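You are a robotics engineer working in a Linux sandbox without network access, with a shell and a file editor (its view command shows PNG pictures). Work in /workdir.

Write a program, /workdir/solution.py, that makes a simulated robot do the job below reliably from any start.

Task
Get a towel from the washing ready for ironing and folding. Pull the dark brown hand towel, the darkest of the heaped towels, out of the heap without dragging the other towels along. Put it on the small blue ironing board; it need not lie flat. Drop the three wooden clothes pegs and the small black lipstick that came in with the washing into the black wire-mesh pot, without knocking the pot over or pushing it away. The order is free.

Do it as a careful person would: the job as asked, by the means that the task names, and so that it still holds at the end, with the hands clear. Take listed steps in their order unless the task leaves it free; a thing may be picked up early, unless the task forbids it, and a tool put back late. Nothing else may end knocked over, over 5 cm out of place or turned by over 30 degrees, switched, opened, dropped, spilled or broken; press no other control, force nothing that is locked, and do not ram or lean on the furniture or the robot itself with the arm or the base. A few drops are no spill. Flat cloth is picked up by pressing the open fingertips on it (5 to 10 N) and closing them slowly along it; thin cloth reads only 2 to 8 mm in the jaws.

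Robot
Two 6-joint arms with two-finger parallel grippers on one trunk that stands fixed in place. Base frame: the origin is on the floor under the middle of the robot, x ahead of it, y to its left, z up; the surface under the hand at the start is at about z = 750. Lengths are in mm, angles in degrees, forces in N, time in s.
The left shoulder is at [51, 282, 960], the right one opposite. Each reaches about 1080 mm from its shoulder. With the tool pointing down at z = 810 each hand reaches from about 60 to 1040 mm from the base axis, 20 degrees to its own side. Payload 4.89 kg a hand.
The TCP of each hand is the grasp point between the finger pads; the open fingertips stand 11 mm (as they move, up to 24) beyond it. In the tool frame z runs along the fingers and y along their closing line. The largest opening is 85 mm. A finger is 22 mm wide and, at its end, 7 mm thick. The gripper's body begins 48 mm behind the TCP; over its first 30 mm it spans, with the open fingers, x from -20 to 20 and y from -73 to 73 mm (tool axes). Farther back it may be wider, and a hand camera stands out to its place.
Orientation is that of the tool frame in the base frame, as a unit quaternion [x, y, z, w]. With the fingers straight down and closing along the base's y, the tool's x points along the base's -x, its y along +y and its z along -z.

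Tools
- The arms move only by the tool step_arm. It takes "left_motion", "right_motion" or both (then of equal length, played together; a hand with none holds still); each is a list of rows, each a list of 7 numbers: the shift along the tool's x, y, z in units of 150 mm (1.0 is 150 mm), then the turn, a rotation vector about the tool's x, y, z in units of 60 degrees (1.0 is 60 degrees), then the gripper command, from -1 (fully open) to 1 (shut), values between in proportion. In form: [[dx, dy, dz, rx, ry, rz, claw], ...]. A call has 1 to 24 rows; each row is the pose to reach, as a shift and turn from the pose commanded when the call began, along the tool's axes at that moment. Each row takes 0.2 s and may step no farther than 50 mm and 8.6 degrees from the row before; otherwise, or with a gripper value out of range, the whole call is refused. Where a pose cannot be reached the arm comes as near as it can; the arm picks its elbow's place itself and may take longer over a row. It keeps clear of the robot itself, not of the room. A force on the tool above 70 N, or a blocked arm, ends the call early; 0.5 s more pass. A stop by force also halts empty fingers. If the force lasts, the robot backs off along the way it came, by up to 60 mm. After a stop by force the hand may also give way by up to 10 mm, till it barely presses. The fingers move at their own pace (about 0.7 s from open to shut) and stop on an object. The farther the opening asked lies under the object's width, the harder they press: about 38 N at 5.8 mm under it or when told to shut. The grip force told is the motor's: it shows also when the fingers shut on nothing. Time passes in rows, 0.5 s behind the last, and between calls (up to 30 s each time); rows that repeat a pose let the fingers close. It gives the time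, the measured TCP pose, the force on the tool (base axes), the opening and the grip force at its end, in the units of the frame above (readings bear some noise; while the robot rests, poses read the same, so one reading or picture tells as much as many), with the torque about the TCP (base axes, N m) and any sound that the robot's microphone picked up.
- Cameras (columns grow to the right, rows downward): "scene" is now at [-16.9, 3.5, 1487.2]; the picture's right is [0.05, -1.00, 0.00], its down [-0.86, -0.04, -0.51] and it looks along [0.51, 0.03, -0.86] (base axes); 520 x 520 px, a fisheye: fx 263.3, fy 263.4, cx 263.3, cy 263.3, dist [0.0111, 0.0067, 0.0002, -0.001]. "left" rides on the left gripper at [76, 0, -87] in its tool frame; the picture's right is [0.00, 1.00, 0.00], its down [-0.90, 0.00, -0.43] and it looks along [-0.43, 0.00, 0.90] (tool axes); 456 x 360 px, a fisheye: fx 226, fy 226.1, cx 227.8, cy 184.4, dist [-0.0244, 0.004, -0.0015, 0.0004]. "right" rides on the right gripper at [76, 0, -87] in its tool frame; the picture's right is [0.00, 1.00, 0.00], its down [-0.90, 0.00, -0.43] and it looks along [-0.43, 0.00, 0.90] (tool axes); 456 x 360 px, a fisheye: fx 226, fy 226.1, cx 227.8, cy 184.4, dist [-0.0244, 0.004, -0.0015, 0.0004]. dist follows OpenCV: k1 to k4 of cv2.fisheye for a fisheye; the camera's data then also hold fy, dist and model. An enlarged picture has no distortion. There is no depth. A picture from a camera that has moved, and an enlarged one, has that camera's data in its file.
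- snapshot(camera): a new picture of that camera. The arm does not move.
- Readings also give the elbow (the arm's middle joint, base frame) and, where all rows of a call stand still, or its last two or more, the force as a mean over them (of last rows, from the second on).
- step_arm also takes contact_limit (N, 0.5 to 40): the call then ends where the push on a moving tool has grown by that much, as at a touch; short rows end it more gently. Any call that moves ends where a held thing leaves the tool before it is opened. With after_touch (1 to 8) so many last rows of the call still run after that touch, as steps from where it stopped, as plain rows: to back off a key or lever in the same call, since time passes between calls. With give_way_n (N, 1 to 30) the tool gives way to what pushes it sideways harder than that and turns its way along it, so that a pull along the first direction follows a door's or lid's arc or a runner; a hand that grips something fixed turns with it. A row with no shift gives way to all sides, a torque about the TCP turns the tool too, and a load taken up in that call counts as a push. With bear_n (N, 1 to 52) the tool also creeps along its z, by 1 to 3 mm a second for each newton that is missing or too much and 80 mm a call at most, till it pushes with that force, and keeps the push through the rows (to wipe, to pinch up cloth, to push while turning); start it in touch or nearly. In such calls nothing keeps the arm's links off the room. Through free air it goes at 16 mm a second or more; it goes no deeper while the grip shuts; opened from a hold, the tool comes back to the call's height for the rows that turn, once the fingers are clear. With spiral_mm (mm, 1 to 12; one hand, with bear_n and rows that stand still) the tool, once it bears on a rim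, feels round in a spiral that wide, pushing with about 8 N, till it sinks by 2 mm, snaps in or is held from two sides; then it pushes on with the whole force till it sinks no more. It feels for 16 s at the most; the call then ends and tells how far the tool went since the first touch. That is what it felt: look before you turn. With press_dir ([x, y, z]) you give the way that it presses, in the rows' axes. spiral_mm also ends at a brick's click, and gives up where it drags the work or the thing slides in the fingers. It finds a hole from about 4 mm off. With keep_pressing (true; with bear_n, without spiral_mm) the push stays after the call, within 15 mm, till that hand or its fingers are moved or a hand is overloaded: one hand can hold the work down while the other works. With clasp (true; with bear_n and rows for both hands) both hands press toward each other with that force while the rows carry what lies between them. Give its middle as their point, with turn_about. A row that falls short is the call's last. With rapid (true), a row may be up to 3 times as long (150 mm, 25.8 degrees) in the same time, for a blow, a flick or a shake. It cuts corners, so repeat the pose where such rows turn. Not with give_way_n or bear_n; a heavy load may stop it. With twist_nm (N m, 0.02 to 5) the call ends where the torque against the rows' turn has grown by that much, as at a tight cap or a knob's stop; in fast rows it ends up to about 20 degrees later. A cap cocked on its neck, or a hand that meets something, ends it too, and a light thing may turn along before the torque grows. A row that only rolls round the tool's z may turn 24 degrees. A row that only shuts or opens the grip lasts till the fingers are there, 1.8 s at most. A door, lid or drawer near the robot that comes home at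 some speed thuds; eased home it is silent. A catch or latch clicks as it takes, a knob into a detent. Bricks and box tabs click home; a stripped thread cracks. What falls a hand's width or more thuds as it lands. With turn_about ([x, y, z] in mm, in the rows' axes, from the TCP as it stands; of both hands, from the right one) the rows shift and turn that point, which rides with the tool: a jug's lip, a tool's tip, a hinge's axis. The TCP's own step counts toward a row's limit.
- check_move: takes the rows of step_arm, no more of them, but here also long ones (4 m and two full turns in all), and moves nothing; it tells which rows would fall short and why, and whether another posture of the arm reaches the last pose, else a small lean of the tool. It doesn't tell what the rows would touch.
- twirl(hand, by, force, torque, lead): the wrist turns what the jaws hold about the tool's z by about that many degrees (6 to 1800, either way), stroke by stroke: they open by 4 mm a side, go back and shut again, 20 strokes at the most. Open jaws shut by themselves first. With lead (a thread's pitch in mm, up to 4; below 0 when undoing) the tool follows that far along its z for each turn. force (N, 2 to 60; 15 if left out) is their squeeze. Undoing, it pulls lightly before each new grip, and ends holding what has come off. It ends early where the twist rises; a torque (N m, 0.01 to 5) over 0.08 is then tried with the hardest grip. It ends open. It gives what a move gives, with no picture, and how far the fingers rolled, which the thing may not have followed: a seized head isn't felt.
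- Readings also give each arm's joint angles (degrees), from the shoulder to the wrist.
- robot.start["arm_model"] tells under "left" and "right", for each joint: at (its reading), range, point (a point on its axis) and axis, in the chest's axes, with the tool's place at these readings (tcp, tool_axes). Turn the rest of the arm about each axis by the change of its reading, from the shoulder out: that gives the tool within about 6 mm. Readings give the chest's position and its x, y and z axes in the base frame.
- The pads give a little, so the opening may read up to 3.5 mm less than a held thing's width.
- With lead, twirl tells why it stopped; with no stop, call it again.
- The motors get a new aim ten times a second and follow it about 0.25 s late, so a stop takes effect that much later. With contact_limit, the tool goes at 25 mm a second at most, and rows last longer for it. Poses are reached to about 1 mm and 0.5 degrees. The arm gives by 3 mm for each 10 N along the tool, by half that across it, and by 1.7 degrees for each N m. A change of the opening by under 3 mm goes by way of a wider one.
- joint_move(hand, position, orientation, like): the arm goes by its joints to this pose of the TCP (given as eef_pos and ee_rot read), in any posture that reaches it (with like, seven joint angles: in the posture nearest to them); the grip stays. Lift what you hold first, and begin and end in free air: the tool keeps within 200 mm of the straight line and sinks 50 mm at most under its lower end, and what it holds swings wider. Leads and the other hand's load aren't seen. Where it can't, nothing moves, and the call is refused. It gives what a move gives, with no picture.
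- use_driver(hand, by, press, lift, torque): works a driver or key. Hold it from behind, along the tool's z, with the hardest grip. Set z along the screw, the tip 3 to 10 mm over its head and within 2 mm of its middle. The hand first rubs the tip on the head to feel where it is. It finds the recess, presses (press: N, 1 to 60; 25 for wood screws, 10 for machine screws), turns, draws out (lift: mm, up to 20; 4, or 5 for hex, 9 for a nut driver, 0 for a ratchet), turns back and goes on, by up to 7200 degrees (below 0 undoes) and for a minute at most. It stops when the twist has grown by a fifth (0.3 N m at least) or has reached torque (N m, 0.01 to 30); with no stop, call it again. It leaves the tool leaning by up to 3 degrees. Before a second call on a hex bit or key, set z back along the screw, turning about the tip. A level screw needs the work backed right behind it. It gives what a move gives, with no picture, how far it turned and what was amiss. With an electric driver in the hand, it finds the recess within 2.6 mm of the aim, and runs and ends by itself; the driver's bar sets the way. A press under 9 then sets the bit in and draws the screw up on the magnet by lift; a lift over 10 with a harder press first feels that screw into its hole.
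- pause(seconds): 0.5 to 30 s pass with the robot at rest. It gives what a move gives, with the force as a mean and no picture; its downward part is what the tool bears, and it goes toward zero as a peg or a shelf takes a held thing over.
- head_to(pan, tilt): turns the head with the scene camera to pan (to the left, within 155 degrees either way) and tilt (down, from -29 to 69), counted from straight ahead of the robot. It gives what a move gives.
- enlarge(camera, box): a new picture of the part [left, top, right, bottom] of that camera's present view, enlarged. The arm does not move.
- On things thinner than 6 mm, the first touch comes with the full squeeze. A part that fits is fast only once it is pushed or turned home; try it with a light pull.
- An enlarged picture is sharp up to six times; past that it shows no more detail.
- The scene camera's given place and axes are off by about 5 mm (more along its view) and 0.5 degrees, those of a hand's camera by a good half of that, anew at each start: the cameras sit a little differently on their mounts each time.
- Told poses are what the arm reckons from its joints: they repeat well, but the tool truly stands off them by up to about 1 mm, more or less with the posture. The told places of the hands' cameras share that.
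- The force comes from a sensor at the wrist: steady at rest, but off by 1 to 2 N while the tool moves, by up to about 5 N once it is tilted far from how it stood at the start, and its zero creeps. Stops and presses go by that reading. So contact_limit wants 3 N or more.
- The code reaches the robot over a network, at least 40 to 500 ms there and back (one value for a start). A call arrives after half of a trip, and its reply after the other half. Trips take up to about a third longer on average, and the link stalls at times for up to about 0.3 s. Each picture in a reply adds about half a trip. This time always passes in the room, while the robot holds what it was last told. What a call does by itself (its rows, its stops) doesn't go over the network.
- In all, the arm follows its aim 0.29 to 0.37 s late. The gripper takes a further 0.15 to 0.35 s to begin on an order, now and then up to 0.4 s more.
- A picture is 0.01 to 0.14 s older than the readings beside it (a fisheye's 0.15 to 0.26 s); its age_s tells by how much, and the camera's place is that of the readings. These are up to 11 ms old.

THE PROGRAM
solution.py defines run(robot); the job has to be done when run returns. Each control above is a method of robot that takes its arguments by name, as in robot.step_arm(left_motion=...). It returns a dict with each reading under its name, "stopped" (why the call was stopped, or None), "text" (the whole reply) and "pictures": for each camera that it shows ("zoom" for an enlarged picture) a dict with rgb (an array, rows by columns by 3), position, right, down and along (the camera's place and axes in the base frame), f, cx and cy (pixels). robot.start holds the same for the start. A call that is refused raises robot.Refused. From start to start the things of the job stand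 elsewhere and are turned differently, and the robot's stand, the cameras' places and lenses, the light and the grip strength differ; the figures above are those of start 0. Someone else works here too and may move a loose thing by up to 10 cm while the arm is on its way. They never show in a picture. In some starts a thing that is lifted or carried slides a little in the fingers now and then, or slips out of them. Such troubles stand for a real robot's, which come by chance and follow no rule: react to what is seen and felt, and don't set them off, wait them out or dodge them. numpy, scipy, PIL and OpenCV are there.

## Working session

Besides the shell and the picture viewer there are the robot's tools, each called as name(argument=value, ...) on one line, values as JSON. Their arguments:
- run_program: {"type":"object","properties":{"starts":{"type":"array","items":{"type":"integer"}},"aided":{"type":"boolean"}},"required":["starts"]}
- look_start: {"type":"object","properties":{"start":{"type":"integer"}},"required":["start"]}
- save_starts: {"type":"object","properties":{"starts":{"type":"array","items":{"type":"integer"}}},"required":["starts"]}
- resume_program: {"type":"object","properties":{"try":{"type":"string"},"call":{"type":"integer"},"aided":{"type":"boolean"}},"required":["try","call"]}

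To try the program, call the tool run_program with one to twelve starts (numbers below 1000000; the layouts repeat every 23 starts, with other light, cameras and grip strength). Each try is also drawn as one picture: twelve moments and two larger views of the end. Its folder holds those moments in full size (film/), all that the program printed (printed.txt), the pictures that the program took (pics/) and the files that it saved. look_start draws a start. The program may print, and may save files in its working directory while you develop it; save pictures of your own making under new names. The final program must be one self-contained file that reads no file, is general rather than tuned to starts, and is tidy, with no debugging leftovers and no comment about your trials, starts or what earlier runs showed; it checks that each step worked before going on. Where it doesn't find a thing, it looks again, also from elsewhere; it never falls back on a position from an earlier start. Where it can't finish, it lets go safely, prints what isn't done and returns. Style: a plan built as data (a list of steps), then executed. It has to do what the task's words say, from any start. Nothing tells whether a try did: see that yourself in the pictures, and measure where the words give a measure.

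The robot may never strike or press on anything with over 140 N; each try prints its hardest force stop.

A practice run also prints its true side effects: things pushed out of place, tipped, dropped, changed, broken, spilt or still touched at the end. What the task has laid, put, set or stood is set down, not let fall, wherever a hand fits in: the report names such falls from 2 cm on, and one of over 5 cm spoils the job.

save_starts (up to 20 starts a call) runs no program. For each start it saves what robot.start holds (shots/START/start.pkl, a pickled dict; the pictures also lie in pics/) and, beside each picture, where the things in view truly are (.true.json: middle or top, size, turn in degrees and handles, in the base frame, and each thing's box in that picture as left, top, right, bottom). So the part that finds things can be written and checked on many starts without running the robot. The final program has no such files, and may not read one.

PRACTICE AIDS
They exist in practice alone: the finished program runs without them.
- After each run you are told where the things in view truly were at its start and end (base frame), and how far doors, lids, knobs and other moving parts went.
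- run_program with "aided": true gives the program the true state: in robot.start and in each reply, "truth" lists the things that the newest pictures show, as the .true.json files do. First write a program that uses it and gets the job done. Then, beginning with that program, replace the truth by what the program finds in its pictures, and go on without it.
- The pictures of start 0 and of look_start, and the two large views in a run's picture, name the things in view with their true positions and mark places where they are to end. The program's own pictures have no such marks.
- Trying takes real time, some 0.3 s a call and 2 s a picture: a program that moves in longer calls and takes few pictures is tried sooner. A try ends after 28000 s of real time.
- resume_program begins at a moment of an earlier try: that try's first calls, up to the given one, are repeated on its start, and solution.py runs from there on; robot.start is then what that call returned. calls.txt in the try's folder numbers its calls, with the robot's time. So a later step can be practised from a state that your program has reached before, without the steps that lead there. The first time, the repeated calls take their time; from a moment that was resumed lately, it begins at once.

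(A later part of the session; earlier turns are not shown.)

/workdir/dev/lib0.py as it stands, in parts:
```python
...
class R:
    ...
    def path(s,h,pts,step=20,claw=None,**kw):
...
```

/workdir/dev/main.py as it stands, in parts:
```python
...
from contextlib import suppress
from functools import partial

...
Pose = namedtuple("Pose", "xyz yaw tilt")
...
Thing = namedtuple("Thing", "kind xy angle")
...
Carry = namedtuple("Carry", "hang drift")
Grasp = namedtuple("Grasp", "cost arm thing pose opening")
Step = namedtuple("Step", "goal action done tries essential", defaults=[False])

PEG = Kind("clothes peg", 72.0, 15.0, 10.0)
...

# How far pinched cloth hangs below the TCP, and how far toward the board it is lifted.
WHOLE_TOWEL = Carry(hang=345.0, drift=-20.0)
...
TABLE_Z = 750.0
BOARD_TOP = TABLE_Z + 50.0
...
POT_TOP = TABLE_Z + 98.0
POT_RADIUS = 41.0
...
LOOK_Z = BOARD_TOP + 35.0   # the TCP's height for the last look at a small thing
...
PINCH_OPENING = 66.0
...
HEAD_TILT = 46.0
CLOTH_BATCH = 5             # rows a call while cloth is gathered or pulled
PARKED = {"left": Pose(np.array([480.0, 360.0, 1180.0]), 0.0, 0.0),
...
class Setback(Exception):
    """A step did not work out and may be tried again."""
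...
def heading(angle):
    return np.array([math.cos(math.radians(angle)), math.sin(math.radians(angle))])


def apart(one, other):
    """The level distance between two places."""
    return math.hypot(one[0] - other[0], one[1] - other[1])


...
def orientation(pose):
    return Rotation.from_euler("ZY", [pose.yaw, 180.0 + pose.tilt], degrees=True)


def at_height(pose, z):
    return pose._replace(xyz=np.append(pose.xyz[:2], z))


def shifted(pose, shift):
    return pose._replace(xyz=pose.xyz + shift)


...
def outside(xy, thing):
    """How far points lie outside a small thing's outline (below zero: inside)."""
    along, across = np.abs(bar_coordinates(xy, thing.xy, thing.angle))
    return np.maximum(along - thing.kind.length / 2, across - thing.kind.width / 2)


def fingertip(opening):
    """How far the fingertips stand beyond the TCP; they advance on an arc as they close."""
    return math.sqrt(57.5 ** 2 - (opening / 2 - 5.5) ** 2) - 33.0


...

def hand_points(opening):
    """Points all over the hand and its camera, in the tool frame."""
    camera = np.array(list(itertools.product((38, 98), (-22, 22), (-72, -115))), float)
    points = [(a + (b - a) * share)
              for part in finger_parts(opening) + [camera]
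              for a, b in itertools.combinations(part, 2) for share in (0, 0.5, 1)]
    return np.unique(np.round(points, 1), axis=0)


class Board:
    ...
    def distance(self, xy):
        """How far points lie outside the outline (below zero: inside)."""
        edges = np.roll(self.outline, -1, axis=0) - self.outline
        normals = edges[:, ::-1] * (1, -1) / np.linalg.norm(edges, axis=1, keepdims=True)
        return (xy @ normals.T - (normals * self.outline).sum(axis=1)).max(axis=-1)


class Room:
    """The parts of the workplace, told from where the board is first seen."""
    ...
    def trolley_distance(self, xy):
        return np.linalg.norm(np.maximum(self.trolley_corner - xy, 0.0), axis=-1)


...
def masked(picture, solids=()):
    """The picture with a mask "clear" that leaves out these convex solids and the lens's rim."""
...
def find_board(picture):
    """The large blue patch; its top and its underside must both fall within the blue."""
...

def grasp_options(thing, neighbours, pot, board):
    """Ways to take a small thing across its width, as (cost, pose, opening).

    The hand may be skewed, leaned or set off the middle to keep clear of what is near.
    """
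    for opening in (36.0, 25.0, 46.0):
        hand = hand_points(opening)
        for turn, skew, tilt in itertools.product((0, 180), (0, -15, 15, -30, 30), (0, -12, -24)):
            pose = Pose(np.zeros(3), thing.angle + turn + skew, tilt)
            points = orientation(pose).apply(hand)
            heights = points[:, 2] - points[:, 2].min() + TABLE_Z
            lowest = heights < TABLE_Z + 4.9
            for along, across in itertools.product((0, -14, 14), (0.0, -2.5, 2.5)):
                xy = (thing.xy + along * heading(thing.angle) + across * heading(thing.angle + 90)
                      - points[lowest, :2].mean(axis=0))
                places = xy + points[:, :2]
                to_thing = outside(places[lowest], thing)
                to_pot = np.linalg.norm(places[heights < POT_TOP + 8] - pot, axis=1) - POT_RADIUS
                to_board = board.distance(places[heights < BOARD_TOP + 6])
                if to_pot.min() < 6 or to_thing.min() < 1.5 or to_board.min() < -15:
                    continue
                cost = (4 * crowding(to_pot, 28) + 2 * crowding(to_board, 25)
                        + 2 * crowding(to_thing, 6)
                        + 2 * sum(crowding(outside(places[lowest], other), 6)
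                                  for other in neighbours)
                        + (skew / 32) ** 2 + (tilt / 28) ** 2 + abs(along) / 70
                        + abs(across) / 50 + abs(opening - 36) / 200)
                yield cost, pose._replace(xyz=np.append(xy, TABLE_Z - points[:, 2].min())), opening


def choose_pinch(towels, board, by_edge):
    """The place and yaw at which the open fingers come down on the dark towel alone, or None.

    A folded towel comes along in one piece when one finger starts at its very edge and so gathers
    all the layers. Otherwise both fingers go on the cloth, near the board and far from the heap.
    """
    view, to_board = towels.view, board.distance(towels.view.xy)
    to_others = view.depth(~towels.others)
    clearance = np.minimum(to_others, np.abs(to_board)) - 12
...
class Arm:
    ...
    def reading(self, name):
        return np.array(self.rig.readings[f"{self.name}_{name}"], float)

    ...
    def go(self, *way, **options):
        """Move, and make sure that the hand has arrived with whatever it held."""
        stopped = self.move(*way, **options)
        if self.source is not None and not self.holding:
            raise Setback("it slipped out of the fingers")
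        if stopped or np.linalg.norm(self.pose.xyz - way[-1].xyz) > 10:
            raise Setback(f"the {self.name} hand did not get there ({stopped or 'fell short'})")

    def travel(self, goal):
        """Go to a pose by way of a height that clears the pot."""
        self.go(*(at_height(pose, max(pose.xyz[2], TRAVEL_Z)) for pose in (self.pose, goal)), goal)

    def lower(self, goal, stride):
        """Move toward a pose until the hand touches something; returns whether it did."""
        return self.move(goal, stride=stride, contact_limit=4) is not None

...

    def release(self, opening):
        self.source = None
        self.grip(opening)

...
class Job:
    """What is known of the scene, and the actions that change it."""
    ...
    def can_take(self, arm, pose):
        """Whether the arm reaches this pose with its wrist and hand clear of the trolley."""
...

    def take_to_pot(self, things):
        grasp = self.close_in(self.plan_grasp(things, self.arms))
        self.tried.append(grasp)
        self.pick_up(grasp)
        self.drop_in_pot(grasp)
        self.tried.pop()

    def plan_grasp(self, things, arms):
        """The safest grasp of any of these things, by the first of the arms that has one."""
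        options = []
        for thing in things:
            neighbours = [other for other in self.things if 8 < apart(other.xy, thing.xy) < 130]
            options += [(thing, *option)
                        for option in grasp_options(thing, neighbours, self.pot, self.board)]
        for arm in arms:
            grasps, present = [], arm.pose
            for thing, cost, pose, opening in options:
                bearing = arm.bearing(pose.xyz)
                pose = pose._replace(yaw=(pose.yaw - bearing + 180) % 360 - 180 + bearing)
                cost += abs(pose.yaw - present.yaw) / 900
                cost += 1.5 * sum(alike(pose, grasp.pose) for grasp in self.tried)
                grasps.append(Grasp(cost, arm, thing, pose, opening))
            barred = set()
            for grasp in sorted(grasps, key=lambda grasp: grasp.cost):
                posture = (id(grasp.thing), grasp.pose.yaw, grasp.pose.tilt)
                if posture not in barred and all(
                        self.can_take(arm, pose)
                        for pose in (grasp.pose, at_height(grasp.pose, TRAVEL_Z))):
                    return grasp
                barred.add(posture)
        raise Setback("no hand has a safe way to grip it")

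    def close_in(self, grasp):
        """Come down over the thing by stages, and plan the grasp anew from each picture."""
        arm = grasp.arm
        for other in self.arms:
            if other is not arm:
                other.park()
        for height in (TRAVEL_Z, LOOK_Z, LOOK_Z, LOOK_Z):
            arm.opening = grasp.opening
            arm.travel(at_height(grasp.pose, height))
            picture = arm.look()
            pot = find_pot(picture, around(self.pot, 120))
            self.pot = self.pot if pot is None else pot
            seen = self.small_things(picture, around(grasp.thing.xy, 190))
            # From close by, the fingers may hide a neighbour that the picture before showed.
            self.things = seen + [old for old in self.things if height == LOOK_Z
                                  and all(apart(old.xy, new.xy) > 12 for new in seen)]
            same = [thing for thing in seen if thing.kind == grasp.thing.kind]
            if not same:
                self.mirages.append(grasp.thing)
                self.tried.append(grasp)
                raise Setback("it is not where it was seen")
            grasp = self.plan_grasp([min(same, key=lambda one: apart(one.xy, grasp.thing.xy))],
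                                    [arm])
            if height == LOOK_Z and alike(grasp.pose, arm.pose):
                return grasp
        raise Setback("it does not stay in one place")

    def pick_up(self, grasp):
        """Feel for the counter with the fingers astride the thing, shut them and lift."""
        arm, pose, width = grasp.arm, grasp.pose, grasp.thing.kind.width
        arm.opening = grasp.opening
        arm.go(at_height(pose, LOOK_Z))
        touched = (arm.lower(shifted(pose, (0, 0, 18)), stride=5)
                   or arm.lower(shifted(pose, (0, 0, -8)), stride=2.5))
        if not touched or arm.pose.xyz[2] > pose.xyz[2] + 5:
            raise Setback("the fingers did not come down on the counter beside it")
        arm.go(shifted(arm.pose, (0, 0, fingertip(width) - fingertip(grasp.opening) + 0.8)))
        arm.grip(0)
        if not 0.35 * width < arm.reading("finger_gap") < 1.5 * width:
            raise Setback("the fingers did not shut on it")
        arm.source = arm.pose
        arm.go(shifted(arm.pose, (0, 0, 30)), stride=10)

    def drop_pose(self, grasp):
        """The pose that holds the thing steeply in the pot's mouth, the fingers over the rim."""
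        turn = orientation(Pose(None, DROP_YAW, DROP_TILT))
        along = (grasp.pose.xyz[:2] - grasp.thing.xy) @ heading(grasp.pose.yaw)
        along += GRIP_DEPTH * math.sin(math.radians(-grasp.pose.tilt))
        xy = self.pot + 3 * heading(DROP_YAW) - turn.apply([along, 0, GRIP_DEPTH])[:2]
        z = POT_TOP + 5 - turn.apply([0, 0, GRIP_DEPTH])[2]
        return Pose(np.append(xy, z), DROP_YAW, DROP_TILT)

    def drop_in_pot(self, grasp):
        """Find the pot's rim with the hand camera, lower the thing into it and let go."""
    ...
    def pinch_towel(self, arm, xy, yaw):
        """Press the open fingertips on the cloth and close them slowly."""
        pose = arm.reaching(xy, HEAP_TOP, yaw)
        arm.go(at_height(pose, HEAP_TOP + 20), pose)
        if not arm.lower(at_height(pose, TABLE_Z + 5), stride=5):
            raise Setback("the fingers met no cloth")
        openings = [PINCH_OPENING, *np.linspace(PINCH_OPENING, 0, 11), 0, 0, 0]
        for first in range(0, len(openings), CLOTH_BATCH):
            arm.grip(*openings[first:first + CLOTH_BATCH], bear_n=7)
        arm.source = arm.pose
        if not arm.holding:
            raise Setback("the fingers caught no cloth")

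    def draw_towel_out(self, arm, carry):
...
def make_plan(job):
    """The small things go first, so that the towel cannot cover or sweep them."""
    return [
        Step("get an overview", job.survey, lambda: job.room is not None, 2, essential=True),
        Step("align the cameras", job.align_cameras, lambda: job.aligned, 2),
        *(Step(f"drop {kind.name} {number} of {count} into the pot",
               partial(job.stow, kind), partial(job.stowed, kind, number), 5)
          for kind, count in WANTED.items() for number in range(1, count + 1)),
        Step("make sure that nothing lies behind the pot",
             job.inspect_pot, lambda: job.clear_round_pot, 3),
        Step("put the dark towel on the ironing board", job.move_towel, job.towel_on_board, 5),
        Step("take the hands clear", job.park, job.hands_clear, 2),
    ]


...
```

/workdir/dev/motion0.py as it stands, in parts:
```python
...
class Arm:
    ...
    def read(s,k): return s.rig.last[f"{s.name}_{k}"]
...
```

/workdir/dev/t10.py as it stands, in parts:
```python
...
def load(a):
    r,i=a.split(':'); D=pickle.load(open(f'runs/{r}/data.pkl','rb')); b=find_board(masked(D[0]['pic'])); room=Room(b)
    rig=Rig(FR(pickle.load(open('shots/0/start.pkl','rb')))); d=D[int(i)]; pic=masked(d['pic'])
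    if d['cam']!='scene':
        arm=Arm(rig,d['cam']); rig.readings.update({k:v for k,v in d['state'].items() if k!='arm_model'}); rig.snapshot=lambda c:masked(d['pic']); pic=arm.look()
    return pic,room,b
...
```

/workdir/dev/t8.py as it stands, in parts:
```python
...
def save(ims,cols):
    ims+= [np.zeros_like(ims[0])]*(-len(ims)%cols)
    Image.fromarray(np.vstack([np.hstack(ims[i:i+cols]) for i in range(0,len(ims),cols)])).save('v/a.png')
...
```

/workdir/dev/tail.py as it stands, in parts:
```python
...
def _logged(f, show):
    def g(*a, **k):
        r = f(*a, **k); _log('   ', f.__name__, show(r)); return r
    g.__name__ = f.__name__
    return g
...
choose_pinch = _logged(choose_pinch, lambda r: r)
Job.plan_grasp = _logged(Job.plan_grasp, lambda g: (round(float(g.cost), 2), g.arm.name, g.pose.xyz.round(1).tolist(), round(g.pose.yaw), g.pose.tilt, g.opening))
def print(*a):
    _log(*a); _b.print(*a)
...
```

```bash
cd /workdir && python3 - <<'E'
s=open('dev/main_014.py').read()
def rep(a,b):
    global s
    assert s.count(a)==1,(s.count(a),a)
    s=s.replace(a,b)

rep('''Grasp = namedtuple("Grasp", "cost arm thing pose opening")
''','''Grip = namedtuple("Grip", "cost opening skew tilt firm")
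Grasp = namedtuple("Grasp", "cost arm thing pose grip")
''')
rep('''# How far pinched cloth hangs''','''# A firm grip goes across a small thing's width. One that is skewed further fits in where the
# thing lies close beside the board or the pot, but serves only to draw it into the open.
FIRM_GRIPS = [Grip((skew / 32) ** 2 + (tilt / 28) ** 2 + abs(opening - 36) / 200,
                   opening, skew, tilt, firm=True)
              for opening in (36.0, 25.0, 46.0)
              for skew in (0, -15, 15, -30, 30) for tilt in (0, -12, -24)]
DRAWING_GRIPS = [Grip(2.0 + (tilt / 50) ** 2 + abs(skew - 90) / 150, opening, skew, tilt, firm=False)
                 for opening in (72.0, 85.0)
                 for skew in range(45, 136, 15) for tilt in (0, -12, 12, 24)]

# How far pinched cloth hangs''')
rep('''def hand_points(opening):''','''@lru_cache
def hand_points(opening):''')
rep('from functools import partial','from functools import lru_cache, partial')

a=s.index('def grasp_options(');b=s.index('def choose_pinch(')
s=s[:a]+'''class Footprint:
    """The low parts of the hand round its TCP, while it stands on the counter in one posture."""

    def __init__(self, yaw, grip):
        points = orientation(Pose(None, yaw, grip.tilt)).apply(hand_points(grip.opening))
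        self.tcp_z = TABLE_Z - points[:, 2].min()
        self.tips, self.under_board_top, self.under_pot_top = (
            points[points[:, 2] + self.tcp_z < z, :2]
            for z in (TABLE_Z + 4.9, BOARD_TOP + 6, POT_TOP + 8))

    def crowding(self, xy, pot, board):
        """The cost of standing here with pot and board near; infinite where they bar it."""
        to_pot = np.linalg.norm(xy + self.under_pot_top - pot, axis=1) - POT_RADIUS
        to_board = board.distance(xy + self.under_board_top)
        if to_pot.min() < 6 or to_board.min() < -15:
            return math.inf
        return 4 * crowding(to_pot, 28) + 2 * crowding(to_board, 25)


def grasp_options(thing, neighbours, pot, board):
    """Ways to take a small thing, as (cost, pose, grip).

    The hand may be skewed, leaned or set off the middle to keep clear of what is near.
    """
    cramped = min(board.distance(thing.xy), apart(thing.xy, pot) - POT_RADIUS) < 70
    for grip, turn in itertools.product(FIRM_GRIPS + (DRAWING_GRIPS if cramped else []), (0, 180)):
        yaw = thing.angle + turn + grip.skew
        footprint = Footprint(yaw, grip)
        for along, across in itertools.product((0, -14, 14), (0.0, -2.5, 2.5)):
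            xy = (thing.xy + along * heading(thing.angle) + across * heading(thing.angle + 90)
                  - footprint.tips.mean(axis=0))
            to_thing, *to_others = (outside(xy + footprint.tips, one)
                                    for one in (thing, *neighbours))
            cost = (grip.cost + footprint.crowding(xy, pot, board)
                    + 2 * sum(crowding(distances, 6) for distances in (to_thing, *to_others))
                    + abs(along) / 70 + abs(across) / 50)
            if to_thing.min() >= 1.5 and cost < math.inf:
                yield cost, Pose(np.append(xy, footprint.tcp_z), yaw, grip.tilt), grip


'''+s[b:]

rep('''    def release(self, opening):
''','''    def pinch(self, force):
        """Shut the fingers slowly while their tips press on what they touch."""
        openings = [self.opening, *np.linspace(self.opening, 0, 11), 0, 0, 0]
        for first in range(0, len(openings), CLOTH_BATCH):
            self.grip(*openings[first:first + CLOTH_BATCH], bear_n=force)
        self.source = self.pose
        if not self.holding:
            raise Setback("the fingers caught nothing")

    def release(self, opening):
''')
rep('''        openings = [PINCH_OPENING, *np.linspace(PINCH_OPENING, 0, 11), 0, 0, 0]
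        for first in range(0, len(openings), CLOTH_BATCH):
            arm.grip(*openings[first:first + CLOTH_BATCH], bear_n=7)
        arm.source = arm.pose
        if not arm.holding:
            raise Setback("the fingers caught no cloth")
''','''        arm.pinch(force=7)
''')
rep('''    def take_to_pot(self, things):
        grasp = self.close_in(self.plan_grasp(things, self.arms))
        self.tried.append(grasp)
        self.pick_up(grasp)
        self.drop_in_pot(grasp)
        self.tried.pop()
''','''    def take_to_pot(self, things):
        """Drop one of these things into the pot or, if it is cramped, first draw it clear."""
        grasp = self.close_in(self.plan_grasp(things, self.arms))
        self.tried.append(grasp)
        if grasp.grip.firm:
            self.pick_up(grasp)
            self.drop_in_pot(grasp)
        else:
            self.draw_clear(grasp)
        self.tried.pop()

    def neighbours(self, thing):
        return [other for other in self.things if 8 < apart(other.xy, thing.xy) < 130]
''')
rep('''        options = []
        for thing in things:
            neighbours = [other for other in self.things if 8 < apart(other.xy, thing.xy) < 130]
            options += [(thing, *option)
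                        for option in grasp_options(thing, neighbours, self.pot, self.board)]
''','''        options = [(thing, *option) for thing in things
                   for option in grasp_options(thing, self.neighbours(thing), self.pot, self.board)]
''')
rep('for thing, cost, pose, opening in options:','for thing, cost, pose, grip in options:')
rep('grasps.append(Grasp(cost, arm, thing, pose, opening))','grasps.append(Grasp(cost, arm, thing, pose, grip))')
rep('''            arm.opening = grasp.opening
            arm.travel(at_height(grasp.pose, height))''','''            arm.opening = grasp.grip.opening
            arm.travel(at_height(grasp.pose, height))''')
a=s.index('    def pick_up(self, grasp):');b=s.index('    def drop_pose(')
s=s[:a]+'''    def straddle(self, grasp):
        """Feel for the counter with the open fingers astride the thing."""
        arm, pose = grasp.arm, grasp.pose
        arm.opening = grasp.grip.opening
        arm.go(at_height(pose, LOOK_Z))
        touched = (arm.lower(shifted(pose, (0, 0, 18)), stride=5)
                   or arm.lower(shifted(pose, (0, 0, -8)), stride=2.5))
        if not touched or arm.pose.xyz[2] > pose.xyz[2] + 5:
            raise Setback("the fingers did not come down on the counter beside it")

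    def pick_up(self, grasp):
        """Shut the fingers on the thing, just above the counter, and lift it."""
        arm, width = grasp.arm, grasp.thing.kind.width
        self.straddle(grasp)
        arm.go(shifted(arm.pose, (0, 0, fingertip(width) - fingertip(arm.opening) + 0.8)))
        arm.grip(0)
        if not 0.35 * width < arm.reading("finger_gap") < 1.5 * width:
            raise Setback("the fingers did not shut on it")
        arm.source = arm.pose
        arm.go(shifted(arm.pose, (0, 0, 30)), stride=10)

    def draw_clear(self, grasp):
        """Pinch the thing however it lies, draw it over the counter into the open and leave it."""
        arm, shift = grasp.arm, self.way_out(grasp)
        self.straddle(grasp)
        arm.pinch(force=4)
        raised = shifted(arm.pose, (0, 0, 3))
        arm.go(raised, shifted(raised, shift), stride=8)
        arm.release(grasp.grip.opening)

    def way_out(self, grasp):
        """The level shift that gives a cramped thing the most space and keeps the hand clear."""
        footprint = Footprint(grasp.pose.yaw, grasp.grip)
        ways = []
        for shift in (70 * heading(angle) for angle in range(0, 360, 15)):
            end = grasp.thing.xy + shift
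            space = min(100, self.board.distance(end), apart(end, self.pot) - POT_RADIUS,
                        self.room.trolley_distance(end) - 70, end[0] - self.room.front_x,
                        *(apart(end, other.xy) for other in self.neighbours(grasp.thing)))
            cost = sum(footprint.crowding(grasp.pose.xyz[:2] + share * shift, self.pot, self.board)
                       for share in (0.2, 0.45, 0.7, 1.0))
            if cost < math.inf and self.can_take(grasp.arm, shifted(grasp.pose, (*shift, 0))):
                ways.append((cost - space / 15, (*shift, 0)))
        if not ways:
            raise Setback("there is no way to draw it clear")
        return min(ways)[1]

'''+s[b:]
rep('partial(job.stowed, kind, number), 5)','partial(job.stowed, kind, number), 7)')
rep('job.inspect_pot, lambda: job.clear_round_pot, 3)','job.inspect_pot, lambda: job.clear_round_pot, 4)')
rep('CLOTH_BATCH = 5             # rows a call while cloth is gathered or pulled','SLOW_BATCH = 5              # rows a call while the fingers pinch or cloth is pulled')
s=s.replace('CLOTH_BATCH','SLOW_BATCH')
open('dev/main.py','w').write(s)
t=open('dev/tail.py').read().replace('g.pose.tilt, g.opening))','g.pose.tilt, g.grip.opening, g.grip.skew))\nJob.way_out = _logged(Job.way_out, lambda r: np.round(r).tolist())')
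open('dev/tail.py','w').write(t)
E
awk 'length>100{print FILENAME": "FNR}' dev/main.py; python3 -m pyflakes dev/main.py; grep -n "\.opening" dev/main.py | grep grasp
cat > dev/t20.py <<'E'
import sys, pickle, time, glob; sys.path.insert(0,'dev')
import main as M, main_014 as O
import numpy as np
D=pickle.load(open('runs/016_start217/data.pkl','rb'))
class R: start=D[0]['state']
def mk(m):
    j=m.Job(R); j.board=m.find_board(m.masked(D[4]['pic'])); j.room=m.Room(j.board); j.pot=np.array([646.,406.]); return j
j=mk(M); o=mk(O)
def show(kind,xy,a):
    out=[]
    for m,job in((O,o),(M,j)):
        t0=time.time()
        try:
            g=job.plan_grasp([m.Thing(getattr(m,kind),np.array(xy,float),a)],job.arms)
            r=f'{g.cost:.2f} {g.arm.name[0]} {g.pose.xyz.round(1)} yaw {g.pose.yaw:.0f} tilt {g.pose.tilt}'
            if m is M:
                r+=f' op {g.grip.opening} skew {g.grip.skew}'
                if not g.grip.firm: r+=f' way {np.round(job.way_out(g))}'
        except m.Setback as e: r=str(e)
        out.append(r+f' ({time.time()-t0:.2f}s)')
    print(kind[:3],xy,a,'d=%.0f'%j.board.distance(np.array(xy,float)),'|',' | '.join(out))
show('LIPSTICK',(755,305),7)
show('LIPSTICK',(500,100),7)
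show('PEG',(620,-20),90)
for kind in('LIPSTICK','PEG'):
  for d in(8,20,35):
    for a in(90,70,45,20):
        show(kind,(670-d,0),a)
  for a0 in(180,240,300):
    for d in(8,25):
        show(kind,tuple((np.array([646,406])+(41+d)*M.heading(a0)).round()),a0+90)
E
python3 dev/t20.py
```

```text
dev/main.py: 37
869:            arm.opening = grasp.grip.opening
892:        arm.opening = grasp.grip.opening
917:        arm.release(grasp.grip.opening)
LIP (755, 305) 7 d=15 | 5.34 l [736.4 304.  776.5] yaw -8 tilt -24 (0.09s) | 4.64 l [742.2 303.9 763. ] yaw 127 tilt -12 op 85.0 skew 120 way [-70.   0.   0.] (0.34s)
LIP (500, 100) 7 d=170 | 0.01 l [500.  100.  773.1] yaw 7 tilt 0 (0.09s) | 0.01 l [500.  100.  773.1] yaw 7 tilt 0 op 36.0 skew 0 (0.07s)
PEG (620, -20) 90 d=48 | 1.39 l [620.  -20.  774.1] yaw 90 tilt 0 (0.09s) | 1.39 l [620.  -20.  774.1] yaw 90 tilt 0 op 25.0 skew 0 (0.16s)
LIP (662, 0) 90 d=7 | no hand has a safe way to grip it (0.07s) | 4.63 l [656.2   0.  767.6] yaw -0 tilt -12 op 72.0 skew 90 way [-70.   0.   0.] (0.20s)
LIP (662, 0) 70 d=7 | no hand has a safe way to grip it (0.07s) | 5.39 l [656.4   1.1 767.6] yaw -5 tilt -12 op 72.0 skew 105 way [-70.   0.   0.] (0.20s)
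LIP (662, 0) 45 d=7 | 3.80 l [645.7  -9.4 774.9] yaw 15 tilt -12 (0.08s) | 3.76 l [647.1  -8.1 767.6] yaw 0 tilt -12 op 72.0 skew 135 way [-70.   0.   0.] (0.21s)
LIP (662, 0) 20 d=7 | 1.88 l [643.2  -2.9 774.9] yaw 5 tilt -12 (0.09s) | 1.88 l [643.2  -2.9 774.9] yaw 5 tilt -12 op 36.0 skew -15 (0.14s)
LIP (650, 0) 90 d=19 | no hand has a safe way to grip it (0.06s) | 2.93 l [644.2   0.  767.6] yaw -0 tilt -12 op 72.0 skew 90 way [-70.   0.   0.] (0.22s)
LIP (650, 0) 70 d=19 | 5.15 l [639.5 -15.1 775.6] yaw 40 tilt -24 (0.08s) | 3.43 l [644.4   1.1 767.6] yaw -5 tilt -12 op 72.0 skew 105 way [-70.   0.   0.] (0.26s)
LIP (650, 0) 45 d=19 | 2.19 l [633.7  -9.4 774.9] yaw 15 tilt -12 (0.11s) | 2.19 l [633.7  -9.4 774.9] yaw 15 tilt -12 op 36.0 skew -30 (0.16s)
LIP (650, 0) 20 d=19 | 0.82 l [632.1  -5.2 774.9] yaw 5 tilt -12 (0.10s) | 0.82 l [632.1  -5.2 774.9] yaw 5 tilt -12 op 36.0 skew -15 (0.15s)
LIP (635, 0) 90 d=34 | 3.86 l [635.   -0.  774.1] yaw 90 tilt 0 (0.09s) | 2.10 l [631.7   0.  767.6] yaw 0 tilt -12 op 72.0 skew 90 way [-70.   0.   0.] (0.24s)
LIP (635, 0) 70 d=34 | 2.65 l [624.2 -15.4 774.9] yaw 40 tilt -12 (0.09s) | 2.28 l [629.4   1.1 767.6] yaw -5 tilt -12 op 72.0 skew 105 way [-70.   0.   0.] (0.24s)
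LIP (635, 0) 45 d=34 | 0.93 l [619.2 -10.5 774.9] yaw 30 tilt -12 (0.10s) | 0.93 l [619.2 -10.5 774.9] yaw 30 tilt -12 op 36.0 skew -15 (0.20s)
LIP (635, 0) 20 d=34 | 0.41 l [617.3  -6.4 774.9] yaw 20 tilt -12 (0.10s) | 0.41 l [617.3  -6.4 774.9] yaw 20 tilt -12 op 36.0 skew 0 (0.18s)
LIP (np.float64(597.0), np.float64(406.0)) 270 d=193 | no hand has a safe way to grip it (0.08s) | 6.20 l [595.  419.9 764.5] yaw 165 tilt 24 op 85.0 skew 75 way [-68. -18.   0.] (0.26s)
LIP (np.float64(580.0), np.float64(406.0)) 270 d=205 | no hand has a safe way to grip it (0.08s) | 3.06 l [574.2 406.  767.6] yaw 0 tilt -12 op 72.0 skew 90 way [-68. -18.   0.] (0.29s)
LIP (np.float64(622.0), np.float64(364.0)) 330 d=146 | no hand has a safe way to grip it (0.08s) | no hand has a safe way to grip it (0.16s)
LIP (np.float64(613.0), np.float64(349.0)) 330 d=143 | no hand has a safe way to grip it (0.08s) | 2.53 l [611.1 345.7 768.8] yaw -120 tilt 24 op 72.0 skew 90 way [-35. -61.   0.] (0.26s)
LIP (np.float64(670.0), np.float64(364.0)) 390 d=110 | no hand has a safe way to grip it (0.08s) | no hand has a safe way to grip it (0.16s)
LIP (np.float64(679.0), np.float64(349.0)) 390 d=94 | no hand has a safe way to grip it (0.08s) | 2.46 l [680.9 345.7 768.8] yaw -60 tilt 24 op 72.0 skew 90 way [-35. -61.   0.] (0.24s)
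PEG (662, 0) 90 d=7 | no hand has a safe way to grip it (0.08s) | 4.64 l [657.2  -0.  763. ] yaw 0 tilt -12 op 85.0 skew 90 way [-70.   0.   0.] (0.27s)
PEG (662, 0) 70 d=7 | no hand has a safe way to grip it (0.08s) | 5.54 l [657.4   1.1 763. ] yaw -5 tilt -12 op 85.0 skew 105 way [-70.   0.   0.] (0.26s)
PEG (662, 0) 45 d=7 | 4.05 l [646.   -9.3 773.6] yaw 15 tilt -12 (0.10s) | 3.76 l [647.1  -8.1 767.6] yaw 0 tilt -12 op 72.0 skew 135 way [-70.   0.   0.] (0.27s)
PEG (662, 0) 20 d=7 | 1.90 l [644.1  -5.2 774.9] yaw 5 tilt -12 (0.11s) | 1.90 l [644.1  -5.2 774.9] yaw 5 tilt -12 op 36.0 skew -15 (0.19s)
PEG (650, 0) 90 d=19 | no hand has a safe way to grip it (0.08s) | 2.94 l [645.2  -0.  763. ] yaw -0 tilt -12 op 85.0 skew 90 way [-70.   0.   0.] (0.26s)
PEG (650, 0) 70 d=19 | 5.26 l [641.9 -16.  775.6] yaw 40 tilt -24 (0.11s) | 3.54 l [645.4   1.1 763. ] yaw -5 tilt -12 op 85.0 skew 105 way [-70.   0.   0.] (0.27s)
PEG (650, 0) 45 d=19 | 2.34 l [634.   -9.3 773.6] yaw 15 tilt -12 (0.10s) | 2.34 l [634.   -9.3 773.6] yaw 15 tilt -12 op 46.0 skew -30 (0.18s)
PEG (650, 0) 20 d=19 | 0.82 l [632.1  -5.2 774.9] yaw 5 tilt -12 (0.11s) | 0.82 l [632.1  -5.2 774.9] yaw 5 tilt -12 op 36.0 skew -15 (0.18s)
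PEG (635, 0) 90 d=34 | 3.91 l [635.   -0.  774.1] yaw 90 tilt 0 (0.11s) | 2.10 l [632.7  -0.  763. ] yaw 0 tilt -12 op 85.0 skew 90 way [-70.   0.   0.] (0.27s)
PEG (635, 0) 70 d=34 | 2.86 l [626.9 -16.  775.6] yaw 40 tilt -24 (0.11s) | 2.34 l [630.4   1.1 763. ] yaw -5 tilt -12 op 85.0 skew 105 way [-70.   0.   0.] (0.28s)
PEG (635, 0) 45 d=34 | 0.94 l [620.9 -12.3 774.9] yaw 30 tilt -12 (0.11s) | 0.94 l [620.9 -12.3 774.9] yaw 30 tilt -12 op 36.0 skew -15 (0.19s)
PEG (635, 0) 20 d=34 | 0.41 l [617.3  -6.4 774.9] yaw 20 tilt -12 (0.12s) | 0.41 l [617.3  -6.4 774.9] yaw 20 tilt -12 op 36.0 skew 0 (0.18s)
PEG (np.float64(597.0), np.float64(406.0)) 270 d=193 | no hand has a safe way to grip it (0.12s) | no hand has a safe way to grip it (0.18s)
PEG (np.float64(580.0), np.float64(406.0)) 270 d=205 | no hand has a safe way to grip it (0.12s) | 3.21 l [575.2 406.  763. ] yaw 0 tilt -12 op 85.0 skew 90 way [-68. -18.   0.] (0.26s)
PEG (np.float64(622.0), np.float64(364.0)) 330 d=146 | no hand has a safe way to grip it (0.09s) | no hand has a safe way to grip it (0.17s)
PEG (np.float64(613.0), np.float64(349.0)) 330 d=143 | no hand has a safe way to grip it (0.08s) | 2.64 l [612.  347.3 764.5] yaw -120 tilt 24 op 85.0 skew 90 way [-35. -61.   0.] (0.25s)
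PEG (np.float64(670.0), np.float64(364.0)) 390 d=110 | no hand has a safe way to grip it (0.08s) | no hand has a safe way to grip it (0.17s)
PEG (np.float64(679.0), np.float64(349.0)) 390 d=94 | no hand has a safe way to grip it (0.08s) | 2.57 l [680.  347.3 764.5] yaw -60 tilt 24 op 85.0 skew 90 way [-35. -61.   0.] (0.27s)
python3.13: No module named pyflakes
```

```bash
cd /workdir && python3 - <<'E'
s=open('dev/main.py').read()
a=s.index('DRAWING_GRIPS = ');b=s.index('# How far pinched cloth')
s=s[:a]+'''DRAWING_GRIPS = [Grip(2.0 + abs(skew - 90) / 150 + (tilt / 50) ** 2,
                      opening, skew, tilt, firm=False)
                 for opening in (72.0, 85.0)
                 for skew in range(45, 136, 15) for tilt in (0, -12, 12, -24, 24)]

'''+s[b:]
open('dev/main.py','w').write(s)
E
python3 dev/t20.py | grep -E "float|755" | sed 's/np.float64//g' | cut -d'|' -f1,3
cat > dev/patch_resume.py <<'E'


# ---- development: the pegs are in the pot already; the towel is left out
_make_plan = make_plan
def make_plan(job):
    job.dropped[PEG] = 3
    return [s._replace(tries=min(s.tries, TRIES)) for s in _make_plan(job) if 'towel' not in s.goal]
TRIES = 5
E
cat dev/main.py dev/tail.py dev/patch_resume.py > solution.py
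```

```text
LIP (755, 305) 7 d=15 | 4.64 l [742.2 303.9 763. ] yaw 127 tilt -12 op 85.0 skew 120 way [-70.   0.   0.] (0.44s)
LIP ((597.0), (406.0)) 270 d=193 | 3.99 l [593.1 406.  768.8] yaw 0 tilt -24 op 72.0 skew 90 way [-70.   0.   0.] (0.23s)
LIP ((580.0), (406.0)) 270 d=205 | 2.33 l [578.1 406.  764.5] yaw -0 tilt -24 op 85.0 skew 90 way [-68. -18.   0.] (0.25s)
LIP ((622.0), (364.0)) 330 d=146 | 4.18 l [620.1 360.7 768.8] yaw 60 tilt -24 op 72.0 skew 90 way [-35. -61.   0.] (0.23s)
LIP ((613.0), (349.0)) 330 d=143 | 2.41 l [612.  347.3 764.5] yaw 60 tilt -24 op 85.0 skew 90 way [-35. -61.   0.] (0.27s)
LIP ((670.0), (364.0)) 390 d=110 | 7.36 l [659.  355.4 764.5] yaw 105 tilt -24 op 85.0 skew 75 way [-49. -49.   0.] (0.20s)
LIP ((679.0), (349.0)) 390 d=94 | 2.46 l [680.9 345.7 768.8] yaw -60 tilt 24 op 72.0 skew 90 way [-35. -61.   0.] (0.24s)
PEG ((597.0), (406.0)) 270 d=193 | 4.37 l [595.1 406.  764.5] yaw -0 tilt -24 op 85.0 skew 90 way [-68. -18.   0.] (0.23s)
PEG ((580.0), (406.0)) 270 d=205 | 2.33 l [578.1 406.  764.5] yaw -0 tilt -24 op 85.0 skew 90 way [-68. -18.   0.] (0.28s)
PEG ((622.0), (364.0)) 330 d=146 | 4.57 l [621.  362.3 764.5] yaw 60 tilt -24 op 85.0 skew 90 way [-35. -61.   0.] (0.30s)
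PEG ((613.0), (349.0)) 330 d=143 | 2.41 l [612.  347.3 764.5] yaw 60 tilt -24 op 85.0 skew 90 way [-35. -61.   0.] (0.28s)
PEG ((670.0), (364.0)) 390 d=110 | there is no way to draw it clear (0.19s)
PEG ((679.0), (349.0)) 390 d=94 | 2.57 l [680.  347.3 764.5] yaw -60 tilt 24 op 85.0 skew 90 way [-35. -61.   0.] (0.23s)
```

resume_program(try="runs/015_start217", call=90)

```text
start 217: the program ran to its end; ended at 257 s after 57 calls; force stops 0; side effects: none; picture: runs/017_start217/film.png
truly, at the start (base frame, mm): dark brown hand towel middle [838.0, -451.0, 763.0], its own corners [[921.0, -584.0, 753.0], [636.0, -484.0, 754.0], [686.0, -534.0, 754.0], [899.0, -609.0, 759.0]], 27% lying open; table ironing board top [820.0, 10.0, 800.0], turned -90.0 degrees; clothes peg middle [418.0, 59.0, 755.0], turned 108.0 degrees; pen pot middle [646.0, 406.0, 799.0], turned 41.0 degrees; clothes peg middle [554.0, 68.0, 755.0], turned 38.0 degrees; clothes peg middle [567.0, -28.0, 755.0], turned 0.0 degrees; black lipstick middle [605.0, 261.0, 757.0], turned -106.0 degrees; cream trolley middle [838.0, 625.0, 1132.0], turned -90.0 degrees; slate grey hand towel middle [716.0, -523.0, 816.0], its own corners [[870.0, -479.0, 837.0], [518.0, -496.0, 735.0], [559.0, -637.0, 819.0], [889.0, -665.0, 753.0]], 26% lying open; trolley castor middle [657.0, 533.0, 778.0], turned to 0.0 degrees (shut 0.0, open 360.0); trolley wheel middle [652.0, 533.0, 765.0], turned to 0.0 degrees (shut 0.0, open 360.0); clothes peg jaw middle [554.0, 58.0, 755.0], turned to -0.0 degrees (shut 0.0, open 17.0); table ironing board middle [820.0, 60.0, 775.0], turned -90.0 degrees; dark mauve bath towel middle [743.0, -594.0, 792.0], its own corners [[925.0, -470.0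, 778.0], [585.0, -736.0, 753.0], [528.0, -659.0, 808.0], [856.0, -391.0, 849.0]], 11% lying open; clothes peg jaw middle [561.0, -35.0, 755.0], turned to -0.0 degrees (shut 0.0, open 17.0)
truly, at the end (base frame, mm): dark brown hand towel middle [838.0, -451.0, 763.0], its own corners [[921.0, -584.0, 753.0], [636.0, -484.0, 754.0], [686.0, -534.0, 754.0], [899.0, -609.0, 759.0]], 27% lying open; table ironing board top [820.0, 10.0, 800.0], turned -90.0 degrees; clothes peg middle [642.0, 404.0, 791.0], turned 100.0 degrees; pen pot middle [646.0, 406.0, 799.0], turned 41.0 degrees; clothes peg middle [640.0, 407.0, 780.0], turned -99.0 degrees; clothes peg middle [649.0, 406.0, 774.0], turned -91.0 degrees; black lipstick middle [755.0, 305.0, 757.0], turned 7.0 degrees; clear box lid middle [403.0, -788.0, 833.0], turned to -0.0 degrees (shut 0.0, open 100.0); black brush case middle [408.0, -710.0, 788.0], turned -90.0 degrees; clothes peg jaw middle [650.0, 400.0, 788.0], turned to -0.0 degrees (shut 0.0, open 17.0); grey make-up box middle [408.0, -774.0, 786.0], turned -90.0 degrees; clothes peg jaw middle [637.0, 415.0, 777.0], turned to -0.0 degrees (shut 0.0, open 17.0); slate grey hand towel middle [716.0, -523.0, 816.0], its own corners [[870.0, -479.0, 837.0], [518.0, -496.0, 735.0], [559.0, -637.0, 819.0], [889.0, -665.0, 753.0]], 26% lying open; clear storage box middle [405.0, -788.0, 790.0], turned -90.0 degrees
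truly, parts that move: trolley castor turns from 0 (shut) to 360 (open) degrees: 0 at the start, 0 to 0 on the way, 0 at the end; trolley wheel turns from 0 (shut) to 360 (open) degrees: 0 at the start, 0 to 0 on the way, 0 at the end; clothes peg jaw turns from 0 (shut) to 17 (open) degrees: -0 at the start, -0 to -0 on the way, -0 at the end; clothes peg jaw turns from 0 (shut) to 17 (open) degrees: -0 at the start, -0 to -0 on the way, -0 at the end; clear box lid turns from 0 (shut) to 100 (open) degrees: -0 at the start, -0 to -0 on the way, -0 at the end; clothes peg jaw turns from 0 (shut) to 17 (open) degrees: -0 at the start, -0 to -0 on the way, -0 at the end; clothes peg jaw turns from 0 (shut) to 17 (open) degrees: -0 at the start, -0 to -0 on the way, -0 at the end; trolley castor turns from 0 (shut) to 360 (open) degrees: 0 at the start, 0 to 0 on the way, 0 at the end
Setback in the step to drop lipstick 1 of 1 into the pot: it is not where it was seen.
Setback in the step to drop lipstick 1 of 1 into the pot: there is no way to draw it clear.
Setback in the step to drop lipstick 1 of 1 into the pot: the fingers did not come down on the counter beside it.
Setback in the step to drop lipstick 1 of 1 into the pot: it is not where it was seen.
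Setback in the step to drop lipstick 1 of 1 into the pot: it is not where it was seen.
Not done: drop lipstick 1 of 1 into the pot.
calls 57 sim 257.1 real 163
```

```bash
cd /workdir && cp dev/main_014.py solution.py && grep -v "find_towels\|find_board" runs/017_start217/log.txt | cut -c1-150 | sed -E 's/ t [0-9.]+//' | head -70; python3 - <<'E'
import pickle,numpy as np
from PIL import Image
D=pickle.load(open('/workdir/runs/017_start217/data.pkl','rb'))
L=[(i,d) for i,d in enumerate(D) if d['tag']=='left'][:8]
print([i for i,_ in L])
im=Image.new('RGB',(456*4,720))
for k,(i,d) in enumerate(L):
    im.paste(Image.fromarray(np.clip(d['pic']['rgb']*1.6,0,255).astype('uint8')),((k%4)*456,(k//4)*360))
im.save('/workdir/v/s217b.png')
E
```

```text
#2 pic0 scene []
#3 pic1 sceneZ 
    find_pot [644.0, 404.0]
    find_small_things [('lip', [755.0, 303.0], 8), ('lip', [661.0, 535.0], 43)]
#4 r 4s [727.3, -354.9, 1000.0] F [-0.4, -0.1, 0.4] gap 85.2 J [-6, 25, 0, 80, 105, 90, -12] 
#5 pic2 scene []
#6 pic3 right []
#7 r 4s [480.2, -619.4, 1180.7] F [0.0, 0.8, 0.4] gap 85.2 J [-42, -6, 0, 90, 84, 90, -42] 
#8 pic4 scene []
#9 pic5 sceneZ 
    find_pot [641.0, 398.0]
    find_small_things [('lip', [753.0, 298.0], 8), ('lip', [659.0, 530.0], 43)]
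    plan_grasp (4.92, 'left', [739.9, 296.6, 763.0], 128, -12, 85.0, 120)
#10 l 6s [699.4, 305.8, 962.2] F [-0.6, -0.4, 0.3] gap 85.2 J [2, 26, 0, 84, 107, 100, 110] 
#11 l 3s [739.4, 296.9, 920.0] F [-1.3, -0.4, 0.8] gap 85.2 J [2, 36, 0, 74, 102, 99, 131] 
#12 pic6 left 
    find_pot [650.0, 404.0]
    find_small_things []
Setback in the step to drop lipstick 1 of 1 into the pot: it is not where it was seen.
#13 l 5s [521.8, 350.2, 1138.6] F [-0.2, 0.0, -0.5] gap 85.2 J [-8, -7, 0, 98, 92, 90, 12] 
#14 l 3s [480.0, 359.7, 1180.0] F [0.2, -0.1, 0.4] gap 85.2 J [-10, -12, 0, 95, 83, 90, -10] 
#15 pic7 scene []
#16 pic8 sceneZ 
    find_pot [640.0, 398.0]
    find_small_things [('lip', [753.0, 299.0], 6), ('lip', [658.0, 530.0], 44)]
#17 l 2s [455.1, 377.1, 1030.0] F [-0.1, -0.2, 0.0] gap 85.2 J [-14, -14, 0, 119, 105, 90, -14] 
#18 pic9 left 
    find_small_things [('lip', [754.0, 304.0], 4)]
    plan_grasp (4.22, 'left', [741.3, 303.1, 767.6], -56, 12, 72.0, 120)
#19 l 4s [741.0, 303.0, 920.3] F [-1.0, -0.3, 0.2] gap 72.0 J [2, 36, 0, 75, 103, 100, -53] 
#20 pic10 left 
    find_pot [648.0, 405.0]
    find_small_things [('lip', [756.0, 305.0], 4)]
    plan_grasp (4.31, 'left', [756.9, 304.9, 763.0], -71, 12, 85.0, 105)
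#21 l 3s [757.0, 305.2, 834.5] F [-0.8, 0.0, 0.4] gap 85.2 J [2, 42, 0, 79, 116, 101, -69] 
#22 pic11 left 
    find_pot None
    find_small_things [('lip', [758.0, 306.0], 6)]
    plan_grasp (3.87, 'left', [758.3, 305.9, 763.0], -69, 12, 85.0, 105)
Setback in the step to drop lipstick 1 of 1 into the pot: there is no way to draw it clear.
#23 l 5s [479.7, 357.9, 1181.1] F [0.0, -0.3, -0.1] gap 85.2 J [-10, -12, 0, 95, 83, 90, -10] 
#24 pic12 scene []
#25 pic13 sceneZ 
    find_pot [640.0, 398.0]
    find_small_things [('lip', [753.0, 299.0], 7), ('lip', [657.0, 532.0], 48)]
#26 l 2s [455.8, 377.6, 1029.9] F [-0.1, -0.3, 0.0] gap 85.2 J [-14, -14, 0, 119, 105, 90, -14] 
#27 pic14 left 
    find_small_things [('lip', [754.0, 304.0], 5)]
    plan_grasp (5.07, 'left', [735.0, 303.5, 776.5], -10, -24, 25.0, -15)
#28 l 5s [734.8, 302.6, 920.6] F [0.9, 0.1, -1.1] gap 25.6 J [-3, 24, 0, 105, 153, 84, -13] 
#29 pic15 left 
    find_pot [649.0, 405.0]
    find_small_things [('lip', [759.0, 304.0], 5)]
    plan_grasp (5.22, 'left', [740.7, 303.4, 776.5], -10, -24, 25.0, -15)
#30 l 3s [740.9, 303.5, 835.2] F [1.4, -0.2, -0.7] gap 25.6 J [-4, 33, 0, 106, 163, 84, -13] 
#31 pic16 left 
    find_pot None
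    find_small_things [('lip', [757.0, 305.0], 6)]
    plan_grasp (5.25, 'left', [738.4, 304.0, 776.5], -9, -24, 25.0, -15)
#32 l 2s [738.3, 304.6, 834.3] F [1.5, -0.1, -0.8] gap 25.6 J [-3, 33, 0, 107, 164, 85, -12] 
#33 l 3s [737.8, 303.3, 819.6] F [1.4, 0.1, 0.1] gap 25.6 J [-3, 35, 0, 108, 166, 85, -12] stopped in row 5 (left hand): the force on the tool
Setback in the step to drop lipstick 1 of 1 into the pot: the fingers did not come down on the counter beside it.
#34 l 4s [482.3, 361.0, 1181.9] F [0.0, -0.3, -0.3] gap 25.6 J [-10, -11, 0, 94, 83, 90, -10] 
#35 pic17 scene []
#36 pic18 sceneZ 
    find_pot [640.0, 398.0]
    find_small_things [('lip', [753.0, 299.0], 7), ('lip', [657.0, 532.0], 48)]
#37 l 2s [454.6, 377.5, 1029.9] F [-0.3, 0.2, 0.0] gap 85.2 J [-13, -14, 0, 119, 105, 90, -14] 
#38 pic19 left 
    find_small_things [('lip', [754.0, 304.0], 6)]
[6, 9, 10, 11, 14, 15, 16, 19]
```

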